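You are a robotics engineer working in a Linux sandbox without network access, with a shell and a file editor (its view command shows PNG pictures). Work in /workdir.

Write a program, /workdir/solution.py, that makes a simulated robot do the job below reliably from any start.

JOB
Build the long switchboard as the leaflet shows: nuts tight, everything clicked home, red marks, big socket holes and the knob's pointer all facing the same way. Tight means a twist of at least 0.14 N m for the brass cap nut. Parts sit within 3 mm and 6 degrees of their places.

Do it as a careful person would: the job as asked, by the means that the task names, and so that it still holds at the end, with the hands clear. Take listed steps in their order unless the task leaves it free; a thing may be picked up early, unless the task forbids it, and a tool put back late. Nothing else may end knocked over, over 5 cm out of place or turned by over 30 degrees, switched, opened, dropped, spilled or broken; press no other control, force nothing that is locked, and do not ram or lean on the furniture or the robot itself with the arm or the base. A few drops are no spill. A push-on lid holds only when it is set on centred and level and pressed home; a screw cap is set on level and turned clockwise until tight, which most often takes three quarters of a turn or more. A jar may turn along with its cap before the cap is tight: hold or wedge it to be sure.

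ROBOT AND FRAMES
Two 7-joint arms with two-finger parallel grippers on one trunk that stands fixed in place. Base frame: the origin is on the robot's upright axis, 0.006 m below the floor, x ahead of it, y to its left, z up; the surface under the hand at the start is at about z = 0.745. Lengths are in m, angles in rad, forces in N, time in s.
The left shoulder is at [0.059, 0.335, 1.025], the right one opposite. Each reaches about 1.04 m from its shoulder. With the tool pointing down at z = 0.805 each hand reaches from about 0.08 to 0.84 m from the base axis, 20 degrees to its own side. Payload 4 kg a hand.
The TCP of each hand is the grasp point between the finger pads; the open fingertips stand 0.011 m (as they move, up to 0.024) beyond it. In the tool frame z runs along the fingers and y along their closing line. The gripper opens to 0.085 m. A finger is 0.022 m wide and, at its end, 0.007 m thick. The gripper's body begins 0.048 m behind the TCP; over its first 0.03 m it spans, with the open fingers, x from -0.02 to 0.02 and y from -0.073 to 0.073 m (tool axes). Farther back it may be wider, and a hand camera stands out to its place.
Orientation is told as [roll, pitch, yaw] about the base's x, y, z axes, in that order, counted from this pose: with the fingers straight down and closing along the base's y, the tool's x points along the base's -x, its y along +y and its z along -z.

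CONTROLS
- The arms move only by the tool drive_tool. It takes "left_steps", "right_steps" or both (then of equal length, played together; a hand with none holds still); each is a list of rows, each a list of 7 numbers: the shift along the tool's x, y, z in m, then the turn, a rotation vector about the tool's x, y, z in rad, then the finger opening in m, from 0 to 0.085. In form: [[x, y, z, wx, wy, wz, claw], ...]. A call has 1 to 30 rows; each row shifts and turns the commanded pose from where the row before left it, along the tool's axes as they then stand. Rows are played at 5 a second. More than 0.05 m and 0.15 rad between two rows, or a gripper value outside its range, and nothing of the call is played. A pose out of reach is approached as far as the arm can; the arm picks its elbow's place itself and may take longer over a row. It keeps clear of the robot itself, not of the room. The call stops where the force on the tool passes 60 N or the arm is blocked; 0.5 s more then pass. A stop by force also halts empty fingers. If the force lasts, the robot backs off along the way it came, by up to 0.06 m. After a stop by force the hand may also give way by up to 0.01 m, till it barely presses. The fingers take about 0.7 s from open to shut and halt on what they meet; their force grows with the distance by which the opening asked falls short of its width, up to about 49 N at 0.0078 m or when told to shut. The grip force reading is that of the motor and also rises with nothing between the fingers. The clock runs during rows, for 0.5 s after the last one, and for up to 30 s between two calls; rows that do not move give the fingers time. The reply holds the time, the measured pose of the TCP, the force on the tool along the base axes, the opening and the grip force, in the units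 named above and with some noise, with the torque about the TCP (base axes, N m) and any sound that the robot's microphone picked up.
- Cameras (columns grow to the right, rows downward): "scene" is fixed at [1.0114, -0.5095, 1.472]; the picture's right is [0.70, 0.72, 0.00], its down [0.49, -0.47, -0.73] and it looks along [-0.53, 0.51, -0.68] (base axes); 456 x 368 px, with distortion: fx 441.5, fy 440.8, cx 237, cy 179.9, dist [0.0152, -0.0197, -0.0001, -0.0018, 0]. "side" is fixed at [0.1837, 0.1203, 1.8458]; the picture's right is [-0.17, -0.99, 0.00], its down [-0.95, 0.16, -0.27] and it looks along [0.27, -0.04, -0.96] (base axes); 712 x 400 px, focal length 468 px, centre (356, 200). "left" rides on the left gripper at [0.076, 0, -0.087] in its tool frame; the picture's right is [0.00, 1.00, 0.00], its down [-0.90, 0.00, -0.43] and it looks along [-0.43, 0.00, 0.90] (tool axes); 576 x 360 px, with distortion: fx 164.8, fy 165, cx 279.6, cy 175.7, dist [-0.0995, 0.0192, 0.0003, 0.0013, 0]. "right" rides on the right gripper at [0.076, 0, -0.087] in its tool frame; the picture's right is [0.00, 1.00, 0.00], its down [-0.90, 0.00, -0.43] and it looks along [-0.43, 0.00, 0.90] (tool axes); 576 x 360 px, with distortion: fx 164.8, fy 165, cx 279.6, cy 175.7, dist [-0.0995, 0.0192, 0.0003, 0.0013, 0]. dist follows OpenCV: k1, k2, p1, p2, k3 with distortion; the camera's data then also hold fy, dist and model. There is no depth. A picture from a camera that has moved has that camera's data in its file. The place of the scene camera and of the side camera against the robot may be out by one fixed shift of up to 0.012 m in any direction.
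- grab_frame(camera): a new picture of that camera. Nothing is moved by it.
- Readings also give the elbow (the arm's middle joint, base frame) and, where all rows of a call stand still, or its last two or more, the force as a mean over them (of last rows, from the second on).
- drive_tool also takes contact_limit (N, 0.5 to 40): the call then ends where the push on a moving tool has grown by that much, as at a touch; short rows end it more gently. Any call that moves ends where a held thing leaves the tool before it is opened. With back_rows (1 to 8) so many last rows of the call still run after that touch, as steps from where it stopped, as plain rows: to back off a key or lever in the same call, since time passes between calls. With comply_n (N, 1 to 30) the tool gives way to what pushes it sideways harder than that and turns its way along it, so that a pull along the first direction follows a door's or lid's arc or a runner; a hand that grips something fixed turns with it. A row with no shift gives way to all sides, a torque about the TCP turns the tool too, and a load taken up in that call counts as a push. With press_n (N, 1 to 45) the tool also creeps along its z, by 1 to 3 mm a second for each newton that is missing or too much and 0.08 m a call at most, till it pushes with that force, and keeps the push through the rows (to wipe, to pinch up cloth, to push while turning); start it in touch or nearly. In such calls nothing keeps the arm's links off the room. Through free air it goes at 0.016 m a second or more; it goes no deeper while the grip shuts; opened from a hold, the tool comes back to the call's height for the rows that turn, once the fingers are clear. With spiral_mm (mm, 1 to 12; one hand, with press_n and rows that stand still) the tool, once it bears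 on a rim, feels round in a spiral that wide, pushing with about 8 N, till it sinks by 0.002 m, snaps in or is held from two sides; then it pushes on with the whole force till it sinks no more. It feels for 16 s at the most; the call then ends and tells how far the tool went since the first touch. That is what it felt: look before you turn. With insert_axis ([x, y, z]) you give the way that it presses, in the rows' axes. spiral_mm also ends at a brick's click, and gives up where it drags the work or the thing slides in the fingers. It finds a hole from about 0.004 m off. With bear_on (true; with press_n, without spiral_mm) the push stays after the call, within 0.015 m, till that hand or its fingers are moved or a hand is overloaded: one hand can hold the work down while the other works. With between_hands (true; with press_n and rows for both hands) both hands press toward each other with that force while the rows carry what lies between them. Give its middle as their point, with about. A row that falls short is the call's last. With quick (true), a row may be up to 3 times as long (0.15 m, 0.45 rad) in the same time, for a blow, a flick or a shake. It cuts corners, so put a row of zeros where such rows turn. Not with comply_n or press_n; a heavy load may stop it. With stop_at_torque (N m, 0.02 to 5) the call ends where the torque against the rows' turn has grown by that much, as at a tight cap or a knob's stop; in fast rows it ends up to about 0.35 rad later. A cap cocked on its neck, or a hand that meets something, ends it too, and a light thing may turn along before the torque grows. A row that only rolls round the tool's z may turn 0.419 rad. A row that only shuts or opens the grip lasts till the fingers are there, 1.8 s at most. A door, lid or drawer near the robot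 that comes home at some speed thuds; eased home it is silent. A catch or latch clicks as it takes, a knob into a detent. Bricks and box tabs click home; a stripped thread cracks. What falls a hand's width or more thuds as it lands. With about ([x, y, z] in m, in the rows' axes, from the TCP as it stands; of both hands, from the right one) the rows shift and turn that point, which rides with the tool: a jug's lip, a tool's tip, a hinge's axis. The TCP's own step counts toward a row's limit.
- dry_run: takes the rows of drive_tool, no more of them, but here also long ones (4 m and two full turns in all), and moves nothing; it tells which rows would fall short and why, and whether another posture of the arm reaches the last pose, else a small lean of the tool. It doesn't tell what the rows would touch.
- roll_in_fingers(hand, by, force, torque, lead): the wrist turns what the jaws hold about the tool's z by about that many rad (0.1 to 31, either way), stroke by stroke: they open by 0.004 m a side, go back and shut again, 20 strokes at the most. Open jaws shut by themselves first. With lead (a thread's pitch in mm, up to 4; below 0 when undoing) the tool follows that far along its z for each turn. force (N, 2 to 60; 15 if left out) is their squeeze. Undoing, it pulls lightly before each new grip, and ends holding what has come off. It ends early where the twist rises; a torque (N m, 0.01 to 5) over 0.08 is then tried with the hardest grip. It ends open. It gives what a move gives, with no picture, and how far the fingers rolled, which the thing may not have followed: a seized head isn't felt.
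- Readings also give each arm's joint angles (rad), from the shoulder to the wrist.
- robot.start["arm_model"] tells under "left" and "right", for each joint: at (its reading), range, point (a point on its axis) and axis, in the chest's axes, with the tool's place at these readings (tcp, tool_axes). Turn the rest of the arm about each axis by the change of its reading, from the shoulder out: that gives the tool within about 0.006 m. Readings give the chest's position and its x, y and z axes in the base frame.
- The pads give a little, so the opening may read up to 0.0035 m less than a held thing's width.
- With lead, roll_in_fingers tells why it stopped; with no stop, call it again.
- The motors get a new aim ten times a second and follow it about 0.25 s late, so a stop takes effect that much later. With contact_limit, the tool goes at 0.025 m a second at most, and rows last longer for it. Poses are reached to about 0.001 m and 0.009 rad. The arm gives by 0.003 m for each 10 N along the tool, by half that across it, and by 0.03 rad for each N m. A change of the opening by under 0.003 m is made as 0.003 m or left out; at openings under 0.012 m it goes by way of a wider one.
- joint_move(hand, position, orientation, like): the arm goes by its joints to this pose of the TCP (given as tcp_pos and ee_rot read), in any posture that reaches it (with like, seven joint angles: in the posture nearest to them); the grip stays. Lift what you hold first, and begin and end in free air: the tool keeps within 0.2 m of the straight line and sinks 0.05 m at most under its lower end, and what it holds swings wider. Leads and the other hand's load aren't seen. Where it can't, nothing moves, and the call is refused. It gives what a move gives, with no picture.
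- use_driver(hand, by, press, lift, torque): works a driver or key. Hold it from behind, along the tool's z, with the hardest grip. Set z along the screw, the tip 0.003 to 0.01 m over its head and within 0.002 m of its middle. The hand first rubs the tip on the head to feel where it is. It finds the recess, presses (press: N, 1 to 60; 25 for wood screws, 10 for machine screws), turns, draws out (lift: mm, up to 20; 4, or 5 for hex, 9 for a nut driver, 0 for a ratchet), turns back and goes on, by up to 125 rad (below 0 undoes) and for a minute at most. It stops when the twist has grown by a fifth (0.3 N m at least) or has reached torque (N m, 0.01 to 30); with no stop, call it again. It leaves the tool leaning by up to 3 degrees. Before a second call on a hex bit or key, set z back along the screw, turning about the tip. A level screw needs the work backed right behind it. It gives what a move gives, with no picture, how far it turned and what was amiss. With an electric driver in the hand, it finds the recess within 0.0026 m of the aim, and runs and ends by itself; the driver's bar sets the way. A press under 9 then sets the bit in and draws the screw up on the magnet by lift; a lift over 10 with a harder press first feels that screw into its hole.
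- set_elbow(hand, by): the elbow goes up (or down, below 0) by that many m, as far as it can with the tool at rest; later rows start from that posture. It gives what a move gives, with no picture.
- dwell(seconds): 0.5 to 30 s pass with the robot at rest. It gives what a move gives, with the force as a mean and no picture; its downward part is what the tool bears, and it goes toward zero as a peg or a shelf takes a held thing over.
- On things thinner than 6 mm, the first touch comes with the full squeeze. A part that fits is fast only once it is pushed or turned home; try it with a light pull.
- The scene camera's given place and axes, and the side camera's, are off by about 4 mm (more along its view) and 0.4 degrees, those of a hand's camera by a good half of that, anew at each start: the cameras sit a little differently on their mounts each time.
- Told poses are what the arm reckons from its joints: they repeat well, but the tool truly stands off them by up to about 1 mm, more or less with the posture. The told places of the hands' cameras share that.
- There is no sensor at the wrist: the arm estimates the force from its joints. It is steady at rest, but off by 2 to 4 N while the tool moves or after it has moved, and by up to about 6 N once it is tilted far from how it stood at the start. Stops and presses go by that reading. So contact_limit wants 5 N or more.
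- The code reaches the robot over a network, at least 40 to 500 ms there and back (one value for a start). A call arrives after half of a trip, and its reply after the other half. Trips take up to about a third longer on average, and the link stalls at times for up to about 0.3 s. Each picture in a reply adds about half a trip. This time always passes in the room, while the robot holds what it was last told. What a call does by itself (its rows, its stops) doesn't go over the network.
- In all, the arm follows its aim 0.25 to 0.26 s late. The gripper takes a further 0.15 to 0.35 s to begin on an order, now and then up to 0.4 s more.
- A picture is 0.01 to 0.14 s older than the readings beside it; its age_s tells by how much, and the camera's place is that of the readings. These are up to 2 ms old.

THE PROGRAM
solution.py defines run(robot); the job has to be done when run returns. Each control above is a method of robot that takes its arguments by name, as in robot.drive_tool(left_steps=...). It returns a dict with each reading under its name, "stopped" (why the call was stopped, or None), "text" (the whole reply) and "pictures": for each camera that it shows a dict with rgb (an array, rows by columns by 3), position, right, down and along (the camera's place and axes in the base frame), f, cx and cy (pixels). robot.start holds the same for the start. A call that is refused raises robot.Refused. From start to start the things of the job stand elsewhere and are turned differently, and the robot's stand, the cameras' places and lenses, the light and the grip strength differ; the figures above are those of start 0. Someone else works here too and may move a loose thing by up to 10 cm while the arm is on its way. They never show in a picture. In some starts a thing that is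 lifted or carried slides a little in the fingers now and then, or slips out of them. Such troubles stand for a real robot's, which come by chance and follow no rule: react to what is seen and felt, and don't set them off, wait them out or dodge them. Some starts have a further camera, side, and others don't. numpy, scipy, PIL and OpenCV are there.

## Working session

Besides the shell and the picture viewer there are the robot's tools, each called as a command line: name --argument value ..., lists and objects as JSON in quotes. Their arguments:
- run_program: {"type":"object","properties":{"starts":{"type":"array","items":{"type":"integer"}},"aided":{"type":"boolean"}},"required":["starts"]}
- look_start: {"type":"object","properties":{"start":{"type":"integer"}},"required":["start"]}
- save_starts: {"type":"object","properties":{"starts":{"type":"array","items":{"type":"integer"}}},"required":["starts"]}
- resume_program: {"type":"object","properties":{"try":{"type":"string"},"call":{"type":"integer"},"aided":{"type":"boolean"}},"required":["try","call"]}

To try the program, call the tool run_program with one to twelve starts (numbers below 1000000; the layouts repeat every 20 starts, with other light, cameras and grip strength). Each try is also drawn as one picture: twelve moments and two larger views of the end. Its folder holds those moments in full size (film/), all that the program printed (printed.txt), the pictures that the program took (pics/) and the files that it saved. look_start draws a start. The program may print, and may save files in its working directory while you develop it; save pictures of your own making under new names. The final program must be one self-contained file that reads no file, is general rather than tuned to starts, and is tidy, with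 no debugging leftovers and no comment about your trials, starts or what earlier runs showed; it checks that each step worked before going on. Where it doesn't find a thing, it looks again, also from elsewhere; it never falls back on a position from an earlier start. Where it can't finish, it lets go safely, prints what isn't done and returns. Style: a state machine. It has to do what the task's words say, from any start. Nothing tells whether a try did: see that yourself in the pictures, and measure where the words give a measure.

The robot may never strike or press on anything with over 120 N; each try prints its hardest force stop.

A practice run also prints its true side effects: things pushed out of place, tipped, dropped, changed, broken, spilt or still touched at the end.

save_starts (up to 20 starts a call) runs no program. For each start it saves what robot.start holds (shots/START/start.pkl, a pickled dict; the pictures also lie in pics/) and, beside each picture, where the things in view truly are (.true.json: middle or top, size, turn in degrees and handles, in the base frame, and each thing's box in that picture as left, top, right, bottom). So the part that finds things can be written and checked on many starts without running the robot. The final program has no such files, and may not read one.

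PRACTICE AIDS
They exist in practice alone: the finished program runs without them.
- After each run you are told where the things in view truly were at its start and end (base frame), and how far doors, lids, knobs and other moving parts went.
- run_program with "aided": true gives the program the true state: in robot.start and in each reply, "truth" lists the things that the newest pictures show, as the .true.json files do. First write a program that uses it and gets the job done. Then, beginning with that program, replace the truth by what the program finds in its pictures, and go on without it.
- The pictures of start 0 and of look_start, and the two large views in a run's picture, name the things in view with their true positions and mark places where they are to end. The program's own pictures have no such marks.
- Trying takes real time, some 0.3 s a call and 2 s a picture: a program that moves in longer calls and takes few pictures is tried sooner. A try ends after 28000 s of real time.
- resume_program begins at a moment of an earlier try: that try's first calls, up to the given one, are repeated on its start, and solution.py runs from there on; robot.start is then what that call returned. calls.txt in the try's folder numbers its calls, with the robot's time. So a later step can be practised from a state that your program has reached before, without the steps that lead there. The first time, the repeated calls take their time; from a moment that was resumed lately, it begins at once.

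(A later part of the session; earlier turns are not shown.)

```bash
cd /workdir && cat src/30_board.py src/35_shapes.py src/40_bench.py
```

```text
# ---------------------------------------------------------------------------
# The plate and the box: x runs to the robot's right, y away from it; sizes in mm before scaling
# ---------------------------------------------------------------------------

PLATE_SIZE = (354, 76.6)
PLATE_THICKNESS = 3
STUD_X = 163
SLOTS = [("holder", -135), ("lamp", -112.5), ("switch", -90), ("switch", -67.5), ("socket", -33.75),
         ("switch", 0), ("switch", 22.5), ("socket", 56.25), ("switch", 90), ("fan", 123.75)]
CUTOUT_SIZE = dict(holder=(16.4, 32.4), lamp=(15, 21.8), switch=(12, 34.5), socket=(31.6, 34.6), fan=(36.5, 29.7))

PLATE_RIM = rectangle_outline(np.zeros(3), PLATE_SIZE, PLATE_THICKNESS, corner=8, pitch=4)
CUTOUTS = [rectangle_outline(X * x, CUTOUT_SIZE[kind], PLATE_THICKNESS, True, pitch=3) for kind, x in SLOTS]
STUD_HOLES = [circle_outline(X * STUD_X * side, 5.1, PLATE_THICKNESS, True) for side in (-1, 1)]
PLATE_EDGES = sum(CUTOUTS + STUD_HOLES, PLATE_RIM)

BOX_EDGES = rectangle_outline(np.zeros(3), (351, 73.6), 46, pitch=4) + rectangle_outline(
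    np.zeros(3), (314.6, 58), 30, True, pitch=4)


def scaled(pose, scale):
    """A pose that also scales what it places."""
    return Pose(pose.p, pose.R * scale)


def spot_plate(view, height):
    """A rough pose of the plate from its blue patch, or None."""
    rgb = view.rgb.astype(np.float32)
    blue = (rgb[..., 2] > 1.7 * rgb[..., 0] + 8) & (rgb[..., 2] > 1.3 * rgb[..., 1]) & (view.clear > 0)
    patches = cv2.findContours(cv2.morphologyEx(blue.astype(np.uint8), cv2.MORPH_CLOSE, np.ones((3, 3))),
                               cv2.RETR_EXTERNAL, cv2.CHAIN_APPROX_NONE)[0]
    for patch in sorted(patches, key=cv2.contourArea, reverse=True)[:4]:
        points = view.on_level(patch[:, 0], height)[:, :2].astype(np.float32)
        corners = cv2.boxPoints(cv2.minAreaRect(points))
        short, long = sorted(np.diff(corners[:3], axis=0), key=np.linalg.norm)
        if np.allclose(np.linalg.norm([long, short], axis=1) / MM / PLATE_SIZE, 1, atol=0.17):
            along = unit([*long, 0]) * -np.sign(long[1])
            return Pose([*corners.mean(0), height], np.column_stack([along, np.cross(Z, along), Z]))
    return None


def seeing(views, pose, outline, share=0.2):
    return [view for view in views if view.shows(view.project(pose(outline.points))).mean() > share]


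def calibrate(views, plate, scale, outline, reaches):
    """Fit the plate's pose, the kit's scale and the cameras' seats on the hands to many views."""
    cameras = list(dict.fromkeys(view.camera for view in views))

    def place(view):
        first = 7 + 6 * cameras.index(view.camera)
        return lambda x: ((view.tool @ view.camera.mount.nudged(x[first:first + 6])).inverse
                          @ scaled(plate.nudged(x), scale + x[6]))

    sights = [Sight(view, outline, BLUE, place(view)) for view in seeing(views, plate, outline)]
    fit = fit_outlines(sights, [0.01] * 3 + [0.001, 0.001, 0.02, 0.03] + ([0.003] * 3 + [0.005] * 3) * len(cameras),
                       reaches)
    for camera, step in zip(cameras, fit.unknowns[7:].reshape(-1, 6)):
        camera.mount = camera.mount.nudged(step)
    for view in views:
        vars(view).pop("clear", None)
    return plate.nudged(fit.unknowns), scale + fit.unknowns[6], fit


def refit(views, pose, scale, edges, spread, reaches=(4, 3, 2, 1.5)):
    """A pose fitted anew to pairs of an outline and its colour, with the fit's quality."""
    def place(view):
        to_camera = view.eye.inverse
        return lambda x: to_camera @ scaled(pose.nudged(x), scale)

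    fit = fit_outlines([Sight(view, outline, colour, place(view)) for view in views for outline, colour in edges],
                       spread, reaches)
    return pose.nudged(fit.unknowns), fit


# ---------------------------------------------------------------------------
# The loose parts: origin in the middle of the top face, y toward the mark; sizes in mm before scaling
# ---------------------------------------------------------------------------

WHITE, SHADE, DARK, BRASS, RED, SPOT, TINT, HOLE = range(8)


def spread_directions(count):
    """Unit vectors spread evenly over the sphere."""
    height = 1 - (2 * np.arange(count) + 1) / count
    angle = np.arange(count) * np.pi * (3 - np.sqrt(5))
    return np.column_stack([*(np.sqrt(1 - height ** 2) * [np.cos(angle), np.sin(angle)]), height])


def midpoints(length, pitch):
    """Evenly spaced fractions of a length, at most a pitch apart."""
    count = int(length / pitch) + 1
    return (np.arange(count) + 0.5) / count


class Prism:
    """A convex solid of one paint: a polygon drawn out from a top to a bottom height."""

    def __init__(self, polygon, top, bottom, paint):
        self.polygon, self.top, self.bottom, self.paint = polygon, top, bottom, paint
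        self.sides = np.roll(polygon, -1, 0) - polygon
        self.normals = np.vstack([unit(np.cross(self.sides, Z)), Z, -Z])
        self.offsets = np.r_[np.sum(self.normals[:-2] * polygon, 1), top, -bottom]
        self.corners = np.vstack([polygon + Z * top, polygon + Z * bottom])

    def skin(self, pitch):
        """Rows of point, normal, paint and area."""
        low, size = self.polygon.min(0), np.ptp(self.polygon, axis=0)
        grid = low + size * np.array([(a, b, 0) for a in midpoints(size[0], pitch) for b in midpoints(size[1], pitch)])
        lid = grid[(grid @ self.normals[:-2].T < self.offsets[:-2]).all(1)]
        faces = [(lid + Z * z, normal, size[0] * size[1] / len(grid)) for z, normal in ((self.top, Z), (self.bottom, -Z))]
        height = self.top - self.bottom
        for start, side, normal in zip(self.polygon, self.sides, self.normals):
            length = np.linalg.norm(side)
            points = [start + side * a + Z * (self.bottom + height * b)
                      for a in midpoints(length, pitch) for b in midpoints(height, pitch)]
            faces.append((points, normal, length * height / len(points)))
        return np.array([[*p, *normal, self.paint, area] for points, normal, area in faces for p in points])

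    def edges(self, pitch):
        """Rows of point, the normals of the two faces that meet there, and length."""
        lines, walls = [], self.normals[:-2]
        for start, side, wall, before in zip(self.polygon, self.sides, walls, np.roll(walls, 1, 0)):
            lines.append((start + Z * self.top, side, Z, wall))
            if self.top - self.bottom > 0.5:
                lines.append((start + Z * self.bottom, side, -Z, wall))
                lines.append((start + Z * self.bottom, Z * (self.top - self.bottom), before, wall))
        return np.array([[*(start + way * t), *a, *b, np.linalg.norm(way) / len(fractions)]
                         for start, way, a, b in lines
                         for fractions in [midpoints(np.linalg.norm(way), pitch)] for t in fractions])

    def hides(self, points, direction):
        """Which rays from these points along one direction run through the solid."""
        rate = self.normals @ direction + 1e-9
        crossing = (self.offsets[:, None] - self.normals @ points.T) / rate[:, None]
        return np.maximum(crossing[rate < 0].max(0), 0) + 0.05 < crossing[rate > 0].min(0)


def block(width, length, top, bottom, paint=WHITE, at=(0, 0)):
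    square = np.array([[-1, -1, 0], [1, -1, 0], [1, 1, 0], [-1, 1, 0]]) / 2
    return Prism(square * [width, length, 0] + [*at, 0], top, bottom, paint)


def disc(diameter, top, bottom, paint=WHITE, at=(0, 0)):
    return Prism(ring(20 if diameter > 10 else 8) * diameter / 2 + [*at, 0], top, bottom, paint)


def module(width, *rest):
    return [block(width, 55, 0, -FLANGE), *rest]


FLANGE = 4.3
SOLIDS = dict(
    plate=[block(*PLATE_SIZE, 0, -PLATE_THICKNESS)],
    switch=module(21.9, block(11.3, 33.7, -FLANGE, -14.5), block(13, 26, 1.8, 0), block(10, 2, -14.5, -20.8),
                  *(block(6, 6, -14.5, -20.8, BRASS, (0, y)) for y in (-9.5, 9.5))),
    lamp=module(21.9, block(14.2, 21, -FLANGE, -20.8), block(13, 21, 2.8, 0, RED)),
    holder=module(21.9, block(15.6, 31.6, -FLANGE, -20.8), block(10, 25.5, 0.2, 0, SPOT)),
    socket=module(44.2, block(31, 34, -FLANGE, -14.5), block(26, 28, -14.5, -20.8)),
    fan=module(44.2, block(35.7, 29, -FLANGE, -20.8, DARK), disc(5.8, 12.6, 0)),
    knob=[disc(26, 0, -15.7)],
    nut=[disc(18.8, -1.7, -12.3, BRASS), disc(13, 0, -13.7, BRASS)],
    carrier=[block(13.7, 31.4, 0, -13, DARK), block(9.3, 25, -13, -27.6),
             *(block(9.7, 4.5, -16.5, -25, BRASS, (0, y)) for y in (-8.7, 8.7))])

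# Small dark spots and red tints that tell the sides apart: (paint, x, y, z, facing up or down, weight)
MARKS = dict(
    switch=[(TINT, x, 10, 2.8, 1, 40) for x in (-3, 0, 3)],
    holder=[(SPOT, 0, y, 0.2, 1, 50) for y in (-3, 0, 3)],
    socket=[(HOLE, x, y, 0, 1, 90) for x, y in ((0, 11.5), (-9, -1.7), (9, -1.7), (-8.2, -10.5), (8.2, -10.5))],
    fan=[(SPOT, x, y, 0, 1, 30) for x, y in ((0, 17), (15, 8), (15, -8.5), (0, -16), (-15, -8.5),
                                             (-5, -22), (0, -22), (5, -22))],
    knob=[(TINT, 0, y, 0, 1, 70) for y in (4, 7, 10)] + [(HOLE, 0, 0, -15.7, -1, 150)],
    nut=[(HOLE, 0, 0, -13.7, -1, 80)])

# The tilts at which each part can rest on level ground
RESTS = dict(switch=(0, 70, 180), lamp=(0, 76, 180), holder=(0, 79, 180), socket=(0, 65, 180), fan=(0, 74),
             knob=(0, 90, 180), nut=(0, 90, 180), carrier=(0, 90, 180))
ROUND = ("knob", "nut")
SYMMETRY = dict(nut=30, lamp=180, holder=180, carrier=180)

SIGHT_LINES = spread_directions(500).astype(np.float32)


class Samples:
    """Points on a shape's faces and edges, with the weight that each has along each line of sight."""

    def __init__(self, solids, marks, pitch, centre, size):
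        def exposed(rows):
            return np.array([~np.any([solid.hides(rows[:, :3], line) for solid in solids], 0) for line in SIGHT_LINES])

        skin = np.vstack([solid.skin(pitch) for solid in solids])
        skin[(skin[:, 6] == WHITE) & ((skin[:, 5] < 0.5) | (skin[:, 2] < 0)), 6] = SHADE
        skin = np.vstack([skin] + [[x, y, z, 0, 0, 2 * up, paint, weight] for paint, x, y, z, up, weight in marks])
        weights = exposed(skin) * (SIGHT_LINES @ skin[:, 3:6].T > 0) * skin[:, 7]
        skin, self.areas = skin[weights.any(0)], np.float32(weights[:, weights.any(0)])
        self.points, self.normals = np.float32((skin[:, :3] - centre) * size).T, np.float32(skin[:, 3:6]).T
        self.paints = np.float32(skin[:, 6])

        edges = np.vstack([solid.edges(1.3 * pitch) for solid in solids])
        first, second = edges[:, 3:6], edges[:, 6:9]
        faces_in_view = (SIGHT_LINES @ first.T > 0).astype(int) + (SIGHT_LINES @ second.T > 0)
        sharp = np.sum(first * second, 1) < 0.5
        weights = exposed(edges) * ((faces_in_view == 1) + 0.5 * (faces_in_view == 2) * sharp) * edges[:, 9]
        edges, self.lengths = edges[weights.any(0)], np.float32(weights[:, weights.any(0)])
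        self.edge_points = np.float32((edges[:, :3] - centre) * size).T
        self.tangents = np.float32(unit(np.cross(edges[:, 3:6], edges[:, 6:9]))).T


class Shape:
    """A kind of part at the kit's scale."""

    def __init__(self, kind, scale):
        self.kind, self.solids, self.size = kind, SOLIDS[kind], scale * MM
        skin = np.vstack([solid.skin(1.5) for solid in self.solids])
        self.cloud = skin[:, :3] * self.size
        self.centre = np.average(self.cloud, 0, skin[:, 7])
        self.corners = np.vstack([solid.corners for solid in self.solids]) * self.size

    @cached_property
    def coarse(self):
        return Samples(self.solids, [], 7, self.centre / self.size, self.size)

    @cached_property
    def fine(self):
        return Samples(self.solids, MARKS.get(self.kind, []), 3, self.centre / self.size, self.size)

    @cached_property
    def handles(self):
        """Every pair of opposite faces that the fingers can span; the first solid's ends serve for fitting."""
        any_side = self.kind in (*ROUND, "carrier")
        handles = [Handle(self, [solid], normal, index == 0 and (any_side or normal[0] == 0))
                   for index, solid in enumerate(self.solids[:1 if self.kind in ROUND else 2])
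                   for normal in solid.normals[:len(solid.polygon) // 2]]
        handles.append(Handle(self, self.solids, Z, False))
        return [handle for handle in handles if handle.width < WIDE_OPEN]


# ---------------------------------------------------------------------------
# The bench: maps of all that stands fast, in the frame of the box's rim and in mm before scaling
# ---------------------------------------------------------------------------

TABLE, BOARD, TIMBER, PLATE, OTHER = range(5)
TABLE_TOP, BOARD_TOP = -57.5, -45.5
PLATE_ON_BATTENS, BATTEN_X = np.array([0, -110, -28]), 118
MAP_LOW, MAP_HIGH = np.array([-660, -340]), np.array([660, 330])
FIXTURES = (
    [((-423, 423), (-188, 64), BOARD_TOP, BOARD), ((-175.5, 175.5), (-37, 37), 0, TIMBER)]
    + [((-407, -201), (y - 2.5, y + 2.5), -28, TIMBER) for y in (21.3, -21.7, -83.5, -126)]
    + [((201, 413), (y - 2.5, y + 2.5), -28, TIMBER) for y in (21.3, -21.7)]
    + [((x - 2.5, x + 2.5), (-97, -66), -30, TIMBER) for x in (217.5, 234)]
    + [((x - 5, x + 5), (-140, -80), -31, TIMBER) for x in (-BATTEN_X, BATTEN_X)]
    + [((152 * a, 186 * a), (13 * b, 47 * b), -33, TIMBER) for a in (-1, 1) for b in (-1, 1)]
    + [((x - 3, x + 3), (-3, 3), 13.5, TIMBER) for x in (-STUD_X, STUD_X)])
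LEAFLET_HEIGHT, LEAFLET_SLOPE = 285, 1.8


def map_grid(pitch, height=0.0):
    xs, ys = np.meshgrid(*(np.arange(a, b, pitch, dtype=np.float32) for a, b in zip(MAP_LOW, MAP_HIGH)))
    return np.dstack([xs, ys, np.zeros_like(xs) + height])


def cells_under(points):
    """Rows and columns of these points in a map with cells of 1 mm."""
    cells = np.clip(np.rint(points[..., :2] - MAP_LOW).astype(np.int32), 0, MAP_HIGH - MAP_LOW - 1)
    return cells[..., 1], cells[..., 0]


class Bench:
    """Where the kit is, how large it is, and how high and of what everything around it is."""

    def __init__(self, box, scale):
        self.box, self.scale = box, scale
        self.height = np.full((MAP_HIGH - MAP_LOW)[::-1], TABLE_TOP, np.float32)
        self.surface = np.full(self.height.shape, TABLE, np.uint8)
        for fixture in FIXTURES:
            self.add(*fixture)

    def world(self, points):
        return self.box(np.asarray(points) * (MM * self.scale))

    def local(self, points):
        return self.box.inverse(points) / (MM * self.scale)

    def pose(self, x, y, z):
        return Pose(self.world([x, y, z]), self.box.R)

    def add(self, xs, ys, top, surface):
        low, high = np.rint(np.sort([xs, ys]).T - MAP_LOW).astype(int)
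        area = np.s_[low[1]:high[1] + 1, low[0]:high[0] + 1]
        self.surface[area][self.height[area] < top] = surface
        self.height[area] = np.maximum(self.height[area], top)

    def mount_plate(self):
        for x, size, surface in [(x, CUTOUT_SIZE[kind], TIMBER) for kind, x in SLOTS] + [(0, PLATE_SIZE, PLATE)]:
            self.add(*(np.outer(size, [-0.5, 0.5]) + [[x], [0]]), PLATE_THICKNESS, surface)

    def balance(self, views):
        """Let each camera know how the grey kit board looks to it."""
        spots = map_grid(6, BOARD_TOP)[self.surface[::6, ::6] == BOARD]
        spots = self.world(spots[np.abs(spots[:, 0]) > 0.6 * PLATE_SIZE[0]])
        for camera in {view.camera for view in views}:
            seen = [sample(view.rgb, pixels[view.shows(pixels)][:, None])[:, 0] for view in views
                    if view.camera is camera for pixels in [view.project(spots)] if view.shows(pixels).any()]
            camera.grey = np.median(np.vstack(seen), 0).astype(np.float32)

    def warmth(self, views, grid):
        """How warm in tone the views show a grid of points, or NaN where none shows them."""
        points, total, weights = self.world(grid), 0, 0
        for view in views:
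            pixels = view.project(points)
            weight = sample(view.clear, pixels) * unit(view.eye.p - points)[..., 2] ** 4
            total = total + weight * sum(view.camera.tones(sample(view.rgb, pixels))[1:])
            weights = weights + weight
        return total / np.where(weights > 0.02, weights, np.nan)

    def chart_surroundings(self, views):
        """Add the table's front edge and the leaflet, both found where the warm tone of the wood ends."""
        grid = map_grid(4, TABLE_TOP)
        warmth = self.warmth(views, grid)
        usual = np.nanmedian(warmth[self.surface[::4, ::4] == TABLE])
        bare = np.nan_to_num(ramp(warmth / usual, 0.9, 0.3))
        self.surface[:4 * np.argmax(bare.mean(1) < 0.2)] = OTHER

        def front_edge(degrees):
            turned = grid @ spin(Z, degrees).T
            band = cv2.blur(sample(bare, (turned[..., :2] - MAP_LOW) / 4), (107, 3))
            step = ndimage.correlate1d(band, [-0.3, -0.3, 0, 0.5, 0.5], axis=0)
            step *= (np.abs(turned[..., :2] - [0, 180]) < [350, 100]).all(2)
            return step.max(), degrees, turned.reshape(-1, 3)[step.argmax()]

        _, degrees, middle = max(map(front_edge, range(-30, 31)))
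        leaflet = Pose(middle, spin(Z, degrees))
        across, behind = np.meshgrid(np.arange(-300, 300, 2), np.arange(12, 28, 3))
        paper = np.nan_to_num(ramp(self.warmth(views, leaflet(np.dstack([across, behind, behind * LEAFLET_SLOPE])))
                                   / usual, 0.9, 0.3)).mean(0)
        run = np.cumsum(paper - np.median(paper) / 2)
        left, right = across[0, [run.argmin(), run.argmax()]]
        across, behind, _ = np.moveaxis(leaflet.inverse(map_grid(1)), 2, 0)
        flare = np.clip(behind / 3, 0, 20)
        under = (across > left - flare) & (across < right + flare) & (behind > 0)
        self.height[under] = TABLE_TOP + np.minimum(3 + behind[under] * LEAFLET_SLOPE, LEAFLET_HEIGHT)
        self.surface[under] = OTHER

    def hides(self, eye, rays, point):
        """Which rays from an eye end on something that stands in front of a point."""
        eye, point, rays = self.local(eye), self.local(point), rays @ self.box.R
        hidden = np.zeros(rays.shape[:-1], bool)
        for level in np.arange(point[2] + 4, 14, 3):
            way = (level - eye[2]) / np.minimum(rays[..., 2], -0.02)
            hidden |= (self.height[cells_under(eye + rays * way[..., None])] >= level) & (way < np.linalg.norm(point - eye) - 8)
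        return hidden

    def unrest(self, points):
        """By how many mm each set of points floats above the bench or reaches into it."""
        points = self.local(points)
        heights = [self.height[cells_under(points + 2 * way)] for way in (X + Y, X - Y, Y - X, -X - Y)]
        return np.maximum((points[..., 2] - np.max(heights, 0)).min(-1), (np.min(heights, 0) - points[..., 2]).max(-1))

    def backdrop(self, view):
        """The kind of surface that each pixel would show if no loose part lay about."""
        eye, rays = self.local(view.eye.p), view.camera.ray_grid @ (self.box.R.T @ view.eye.R).T
        slope = (rays[..., :2] / np.minimum(rays[..., 2:], -0.02)).astype(np.float32)
        kinds = np.zeros(slope.shape[:2], np.uint8)
        for level in np.r_[np.arange(TABLE_TOP, 10, 4), np.arange(12, eye[2] - 10, 12)]:
            cells = slope * np.float32(level - eye[2]) + np.float32(eye[:2] - MAP_LOW)
            met = cv2.remap(self.height, cells, None, cv2.INTER_NEAREST, borderValue=TABLE_TOP) >= level
            kinds[met] = cv2.remap(self.surface, cells, None, cv2.INTER_NEAREST, borderValue=OTHER)[met]
        return cv2.resize(kinds, view.camera.shape[::-1], interpolation=cv2.INTER_NEAREST)

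    def evidence(self, view):
        """For each paint and each pixel, from 0 (surely not that paint) over 100 (no telling) to 200."""
        if view.evidence is None:
            light, yellow, red = view.camera.tones(view.rgb)
            behind = self.backdrop(view)
            board, timber, other = (cv2.dilate((behind == kind).astype(np.uint8), np.ones((7, 7))) > 0
                                    for kind in (BOARD, TIMBER, OTHER))
            grey = ramp(np.abs(yellow), 0.3, 0.16) * ramp(np.abs(red), 0.25, 0.13)
            plain = (grey * (behind == BOARD) * view.clear * ramp(np.abs(light + 0.1), 0.5, 0.35))[::4, ::4]
            level = cv2.GaussianBlur(plain * light[::4, ::4], (0, 0), 5) / (cv2.GaussianBlur(plain, (0, 0), 5) + 0.01)
            light = light - cv2.resize(level, light.shape[::-1])
            table = yellow[(behind == TABLE) & (view.clear > 0)]
            wood = np.where(timber, 0.7, np.where(behind == TABLE, np.median(table) if table.size > 500 else 0.5, 0.3))
            bright = ramp(light, 0.12, 0.35)
            white = np.where(board | other, bright, ramp(light, -0.3, 0.05)) * grey * 2 - 1
            shade = np.where(board | other, (1 + bright) / 2, 1) * ramp(light, -1.3, -0.7) * grey * 2 - 1
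            dark = ramp(light, -0.15, -0.5) * (1 + ramp(np.abs(yellow), 0.45, 0.25)) - 1
            glare = np.maximum(ramp(light, 0.5, 0.8), ramp(np.float32(view.rgb[..., 0]), 215, 240))
            brass = np.maximum(ramp(yellow - wood, 0.05, 0.25) + ramp(yellow - wood, -0.1, 0.1), glare) - 1
            paints = np.stack([white, shade, dark, brass, ramp(red - 0.4 * np.abs(yellow), 0.1, 0.3) * 2 - 1])
            paints[:, other] = np.minimum(paints[:, other], 0)
            paints[BRASS:, timber] = np.minimum(paints[BRASS:, timber], 0)
            view.evidence = (100.5 + 100 * paints).astype(np.uint8)
        return view.evidence
```

```bash
cd /workdir && cat src/45_recognise.py src/50_stock.py
```

```text
# ---------------------------------------------------------------------------
# Recognising the loose parts
# ---------------------------------------------------------------------------

CROP_SIZE, CROP_PITCH = 144, 0.7 * MM
EDGE_WORTH = 2.0
ANY_WAY = np.diag([MM, MM, MM, 0.06, 0.06, 0.06])
NO_TILTING = ANY_WAY[[0, 1, 2, 5]]


def axes_along(z, hint):
    x = unit(np.cross(hint, z))
    return np.column_stack([x, np.cross(z, x), z])


def attitudes(ups, step):
    """Rotations that turn each of these directions of a part upward, each with many turns about the upright."""
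    return np.array([[spin(Z, degrees) @ axes_along(up, Y).T for degrees in range(0, 360, step)] for up in ups])


ANY_ATTITUDES = attitudes(spread_directions(80), 20)
REST_ATTITUDES = {kind: attitudes([spin(Y, tilt) @ Z for tilt in (*tilts, -tilts[1])], 10) for kind, tilts in RESTS.items()}
ROUND_ATTITUDES = np.array([spin(Z, degrees) @ spin(X, tilt) for tilt, step in
                            ((0, 360), (45, 45), (90, 20), (135, 45), (180, 360)) for degrees in range(0, 360, step)])


class Crop:
    """The surroundings of a point, as one view would show them if it looked straight at that point."""

    def __init__(self, bench, view, point, others=(), held=False):
        self.eye = Pose(view.eye.p, axes_along(unit(point - view.eye.p), view.eye.R[:, 1]))
        self.focal = np.float32(np.linalg.norm(point - view.eye.p) / CROP_PITCH)
        across, down = np.meshgrid(*[np.arange(CROP_SIZE) - CROP_SIZE / 2] * 2)
        rays = unit(np.dstack([across, down, 0 * down + self.focal])) @ self.eye.R.T
        pixels = view.project(self.eye.p + rays)
        self.rgb = sample(view.rgb, pixels)
        free = np.uint8(~bench.hides(self.eye.p, rays, point))
        for other in others:
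            corners = self.eye.inverse(other.corners)
            cv2.fillConvexPoly(free, hull(corners[:, :2] * self.focal / corners[:, 2:] + CROP_SIZE / 2), 0)
        valid = free if held else free * sample(view.unmasked(3), pixels)
        light, yellow, red = view.camera.tones(self.rgb)
        window = cv2.getStructuringElement(cv2.MORPH_ELLIPSE, (21, 21))
        spot = ramp(cv2.morphologyEx(light, cv2.MORPH_BLACKHAT, window), 0.03, 0.3)
        blush = cv2.morphologyEx(cv2.GaussianBlur(red, (0, 0), 1), cv2.MORPH_TOPHAT, window)
        tint = 1.3 * blush / (cv2.dilate(blush, window) + 0.1)
        hoop = cv2.circle(np.zeros((15, 15), np.uint8), (7, 7), 7, 1)
        hole = ramp(cv2.erode(light, hoop) - cv2.erode(light, None), 0.03, 0.35)
        paints = [(sample(layer, pixels) / 100 - 1) * valid for layer in bench.evidence(view)]
        self.paints = np.vstack(paints + [(mark - 0.3) * valid for mark in (spot, tint, hole)]).astype(np.float32)
        self.blurred = cv2.GaussianBlur(self.paints, (0, 0), 3)
        slopes = [cv2.Scharr(tone, -1, 1, 0) + 1j * cv2.Scharr(tone, -1, 0, 1) for tone in (np.exp(light / 2) * 2, yellow)]
        energy = cv2.GaussianBlur(sum(np.abs(slope) ** 2 for slope in slopes), (0, 0), 2.5)
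        grain = sum(slope ** 2 for slope in slopes) / (energy + 1.0) / 2 * valid
        self.grain = np.dstack([grain.real, grain.imag]).astype(np.float32)

    def pixels(self, p, R, points):
        placed = (R.reshape(-1, 3) @ points).reshape(len(R), 3, -1) + p[..., None]
        zoom = self.focal / placed[:, 2]
        return [np.clip(placed[:, i] * zoom + CROP_SIZE / 2, 0, CROP_SIZE - 1) for i in (0, 1)]

    def score(self, samples, p, R, sharp):
        """How many square mm speak for each pose; p and R hold groups of poses that lie close together."""
        groups = p.shape[:2]
        p, R = np.float32(self.eye.inverse(p)).reshape(-1, 3), np.float32(self.eye.R.T @ R).reshape(-1, 3, 3)
        toward = -np.einsum("hij,hi->hj", R, unit(p))
        line = np.argmax(toward[::groups[1]] @ SIGHT_LINES.T, 1)
        across, down = self.pixels(p, R, samples.points)
        found = cv2.remap(self.paints if sharp else self.blurred, across, down + samples.paints * CROP_SIZE, cv2.INTER_LINEAR)
        total = (found * np.minimum(toward @ samples.normals, 1)).reshape(*groups, -1) @ samples.areas[line, :, None]
        if sharp:
            grain = cv2.remap(self.grain, *self.pixels(p, R, samples.edge_points), cv2.INTER_LINEAR)
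            a, b = R[:, 0] @ samples.tangents, R[:, 1] @ samples.tangents
            along = ((b * b - a * a) * grain[..., 0] - 2 * a * b * grain[..., 1]) / np.sqrt(a * a + b * b + 1e-3)
            total += EDGE_WORTH * along.reshape(*groups, -1) @ samples.lengths[line, :, None]
        return total[..., 0]


@dataclass(eq=False)
class Part:
    """A part as it was last seen."""
    shape: Shape
    pose: Pose
    score: float = 0.0

    @property
    def kind(self):
        return self.shape.kind

    @property
    def centre(self):
        return self.pose(self.shape.centre)

    @property
    def corners(self):
        return self.pose(self.shape.corners)


def best_views(bench, views, point, count):
    """Near views that show a point with room around it, from directions as different as may be."""
    around = point + np.vstack([ring(8) * 0.025, ring(4) * 0.008])
    worth = np.array([np.mean(view.shows(view.project(around)) & ~bench.hides(view.eye.p, unit(around - view.eye.p), point)) ** 3
                      * unit(view.eye.inverse(point))[2] / np.linalg.norm(view.eye.p - point) for view in views])
    lines = unit([view.eye.p - point for view in views])
    chosen = []
    while len(chosen) < count and worth.max() > 0.7:
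        chosen.append(views[worth.argmax()])
        worth *= ramp(np.linalg.norm(lines - lines[worth.argmax()], axis=1), 0, 0.5)
    return chosen


class Matcher:
    """Finds the pose of a shape that best explains some crops and lets it rest on the bench."""

    def __init__(self, bench, crops, shape):
        self.bench, self.crops, self.shape = bench, crops, shape

    def off_rest(self, R):
        """By how many degrees these attitudes are tilted beyond the nearest natural one."""
        beyond = np.degrees(np.arccos(np.clip(R[..., 2, 2:], -1, 1))) - RESTS[self.shape.kind]
        return np.take_along_axis(beyond, np.abs(beyond).argmin(-1)[..., None], -1)[..., 0]

    def doubt(self, p, R, sharp):
        """What speaks against poses whatever the pictures show."""
        frame = np.swapaxes(R @ self.shape.coarse.edge_points, -1, -2) + p[..., None, :]
        askew = np.minimum(np.abs(self.off_rest(R)), 10) * (4 if self.shape.kind in ROUND else 2)
        return 30 * np.clip(self.bench.unrest(frame) - 2, 0, 12) + sharp * askew

    def rate(self, p, R, sharp):
        samples = self.shape.fine if sharp else self.shape.coarse
        return np.average([crop.score(samples, p, R, sharp) for crop in self.crops], 0,
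                          [crop.focal ** -1.5 for crop in self.crops])

    def climb(self, p, R, strides, sharp, freedom=ANY_WAY):
        """Improve many poses of the shape's centre at once, in strides of so many mm; the best comes first."""
        count = len(freedom)
        probes = np.vstack([np.zeros(count), np.eye(count), -np.eye(count)])
        p, each = np.broadcast_to(p, (len(R), 3)), np.arange(len(R))
        for stride in strides:
            def trial(steps):
                steps = stride * steps @ freedom
                turns = turn(steps[..., 3:].reshape(-1, 3)).reshape(len(steps), -1, 3, 3)
                moved = p[:, None] + steps[..., :3], turns @ R[:, None]
                return *moved, self.rate(*moved, sharp) - self.doubt(*moved, sharp)

            scores = trial(probes[None])[2]
            here, ahead, behind = np.split(scores, [1, 1 + count], 1)
            leap = (ahead - behind) / np.maximum(2 * (2 * here - ahead - behind), np.abs(ahead - behind) / 1.5 + 1e-6)
            moved_p, moved_R, scores = trial(np.stack([0 * leap, leap, leap / 2, probes[scores.argmax(1)]], 1))
            best = scores.argmax(1)
            p, R, scores = moved_p[each, best], moved_R[each, best], scores[each, best]
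        order = np.argsort(-scores)
        return p[order], R[order], scores[order]

    def sweep(self, point, choices, count, freedom):
        """Climb from the best turn about the upright of each of the likeliest ways to lie."""
        R = choices.reshape(-1, 1, 3, 3)
        scores = self.rate(np.broadcast_to(point, R.shape[:3]), R, False).reshape(choices.shape[:2])
        ups = np.argsort(-scores.max(1))[:count]
        return self.climb(point, choices[ups, scores[ups].argmax(1)], (3, 3, 2), False, freedom)

    def rough(self, point):
        """The likeliest poses near a point, both askew and at rest on level ground, and the best score."""
        for _ in range(2):
            p, R, scores = self.sweep(point, ANY_ATTITUDES, 20, ANY_WAY)
            point = p[0]
        rest_p, rest_R, _ = self.sweep(point, REST_ATTITUDES[self.shape.kind], 4, NO_TILTING)
        return np.vstack([p[:10], rest_p]), np.vstack([R[:10], rest_R]), scores[0]

    def exact(self, p, R):
        """The part that fits best, starting from rough poses and trying its look-alike sides too."""
        if self.shape.kind in ROUND:
            p, R = p[0], ROUND_ATTITUDES
        else:
            p, R = np.vstack([p, p]), np.vstack([R, R @ spin(Z, 180)])
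        p, R, _ = self.climb(p, R, (1.5, 1), True, NO_TILTING)
        p, R, _ = self.climb(p[:8], R[:8], (1.5, 1), True)
        if self.shape.kind == "knob":
            sides = [spin(Y, over) @ spin(Z, degrees) for over in (0, 180) for degrees in range(0, 360, 20)]
            p, R, _ = self.climb(p[0], R[0] @ sides, (1.5, 1), True)
        p, R, scores = self.climb(p[:3], R[:3], (1, 0.7, 0.5, 0.5, 0.3), True)
        beyond = self.off_rest(R[0])
        return self.part(p[0], spin(unit(np.cross(R[0, :, 2], Z)), beyond * (abs(beyond) < 4)) @ R[0], scores[0])

    def part(self, centre, R, score):
        return Part(self.shape, Pose(centre - R @ self.shape.centre, R), float(score))


class Tracker(Matcher):
    """Corrects the pose of a part that does not rest on the bench, as far as the pictures insist."""

    def __init__(self, bench, views, part, held):
        super().__init__(bench, [Crop(bench, view, part.centre, held=held) for view in views], part.shape)
        self.expected = part

    def doubt(self, p, R, sharp):
        shift = np.linalg.norm(p - self.expected.centre, axis=-1) / MM
        tilt = np.degrees(np.linalg.norm(R[..., 2] - self.expected.pose.R[:, 2], axis=-1))
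        return 6 * shift + 3 * tilt

    def corrected(self, freedom):
        starts = 3 * np.vstack([0 * freedom[0], freedom, -freedom])
        p, R, scores = self.climb(self.expected.centre + starts[:, :3], turn(starts[:, 3:]) @ self.expected.pose.R,
                                  (1.5, 1.5, 1, 0.7, 0.5, 0.3), True, freedom)
        return self.part(p[0], R[0], scores[0])


# ---------------------------------------------------------------------------
# Keeping stock of the parts
# ---------------------------------------------------------------------------

LEAST_SCORE = dict(switch=350, lamp=350, holder=350, socket=600, fan=600, knob=220, nut=130, carrier=250)
CABLE_THICKNESS = 14
KIT_REACH = 480


def round_window(size):
    return cv2.getStructuringElement(cv2.MORPH_ELLIPSE, (size, size))


class Stock:
    """What is known of the parts: a find is a patch on the bench, with its best reading as each kind."""

    def __init__(self, bench, wanted):
        self.bench, self.wanted = bench, wanted
        self.shapes = {kind: Shape(kind, bench.scale) for kind in SOLIDS}
        self.finds, self.fitted = [], []
        self.cables = np.zeros(bench.height[::2, ::2].shape, np.uint8)

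    @property
    def loose(self):
        """The readings of the finds that agree best with what the kit still holds."""
        wanted = list(self.wanted)
        for part in self.fitted:
            wanted.remove(part.kind)
        merit = np.array([[max(find[kind].score - LEAST_SCORE[kind], 0) if kind in find else 0 for kind in wanted]
                          for find in self.finds]).reshape(len(self.finds), len(wanted))
        return [self.finds[i][wanted[j]] for i, j in zip(*linear_sum_assignment(merit, True)) if merit[i, j] > 0]

    @property
    def missing(self):
        return len(self.wanted) - len(self.fitted) - len(self.loose)

    def expect(self, part):
        self.finds.append({part.kind: part})

    def forget(self, part):
        self.finds = [find for find in self.finds if part not in find.values()]

    def footprint(self, part, cell):
        return hull((self.bench.local(part.corners)[:, :2] - MAP_LOW) / cell)

    def patches(self, views):
        """Maps in cells of 2 mm: where the views agree on something pale, on something brassy, and what they cover."""
        ground = ndimage.grey_opening(self.bench.height[::2, ::2], 9)
        looks = [np.dstack([paints[[SHADE, RED]].max(0), paints[BRASS]]) for paints in map(self.bench.evidence, views)]
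        agreed = False
        for height in (9, 20):
            grid = self.bench.world(map_grid(2, ground + height)).astype(np.float32)
            total, weights = 0, 2.0
            for view, look in zip(views, looks):
                pixels, way = view.project(grid), np.float32(view.eye.p) - grid
                weight = way[..., 2] ** 2 / np.sum(way ** 2, -1) ** 2 * sample(view.clear, pixels)
                total, weights = total + weight[..., None] * sample(look, pixels), weights + weight
            agreed |= cv2.GaussianBlur(total / weights[..., None], (0, 0), 1) > 130
        return agreed[..., 0], agreed[..., 1], weights > 12, self.bench.world(map_grid(2, ground + 12))

    def update(self, views, near=None, radius=0.14):
        """Read every patch that no known part explains, and forget the parts that are not where they were."""
        pale, brassy, covered, points = self.patches(views)
        labels, _ = ndimage.label(cv2.dilate(np.uint8(brassy), round_window(3)))
        for label, box in enumerate(ndimage.find_objects(labels), 1):
            if near is None and max(labels[box].shape) > 35:
                self.cables[labels == label] = 1
        covered &= (self.bench.surface[::2, ::2] != OTHER) & (np.abs(map_grid(2)[..., :2] - [0, -50]) < [580, 270]).all(2)
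        if near is not None:
            covered &= np.linalg.norm((points - near)[..., :2], axis=-1) < radius
        patches = cv2.morphologyEx(np.uint8(pale | brassy & (self.cables == 0)), cv2.MORPH_OPEN, round_window(5))
        for part in self.loose:
            under = cv2.fillConvexPoly(0 * patches, self.footprint(part, 2), 1) > 0
            if covered[under].all() and patches[under].mean() < 0.25:
                self.forget(part)
        known = self.loose
        self.finds = [find for find in self.finds if any(part in known for part in find.values())]
        known += self.fitted
        if near is not None:
            known += self.read(views, near, known)
        patches *= covered
        for _ in range(30):
            for part in known:
                patches &= 1 - cv2.dilate(cv2.fillConvexPoly(0 * patches, self.footprint(part, 2), 1), round_window(9))
            density = cv2.GaussianBlur(np.float32(patches), (0, 0), 5) * patches
            if density.max() < 0.17:
                break
            peak = np.unravel_index(density.argmax(), density.shape)
            labels, point = ndimage.label(patches)[0], points[peak]
            for _ in range(3):
                patch = (labels == labels[peak]) & (np.linalg.norm((points - point)[..., :2], axis=-1) < 0.032)
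                point = points[patch].mean(0)
            patches[patch & (np.linalg.norm(points - points[peak], axis=-1) < 0.02)] = 0
            known += self.read(views, point, known)

    def read(self, views, point, known):
        """Note the credible readings of what lies at a point; gives a list with the best one, if any."""
        others = [part for part in known if np.linalg.norm(part.centre - point) < 0.09]
        crops = [Crop(self.bench, view, point, others) for view in best_views(self.bench, views, point, 4)]
        if len(crops) < 2:
            return []
        matchers = [Matcher(self.bench, crops, shape) for kind, shape in self.shapes.items() if kind in RESTS]
        rough = [matcher.rough(point) for matcher in matchers]
        parts = [matcher.exact(p, R) for matcher, (p, R, score) in zip(matchers, rough)
                 if score > 0.35 * max(own[2] for own in rough)]
        for part in parts:
            part.score -= 2 * max(abs(self.bench.local(point)[0]) - KIT_REACH, 0)
        find = {part.kind: part for part in parts if part.score > LEAST_SCORE[part.kind]}
        self.finds.append(find)
        return sorted(find.values(), key=lambda part: part.score)[-1:]

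    def obstacles(self, without=None):
        """The bench's height map with the cables and the parts on it."""
        height = self.bench.height + CABLE_THICKNESS * np.kron(self.cables, np.ones((2, 2), np.uint8))
        for part in self.loose + self.fitted:
            if part is not without:
                points = self.bench.local(part.pose(part.shape.cloud))
                np.maximum.at(height, cells_under(points), points[:, 2])
        return height
```

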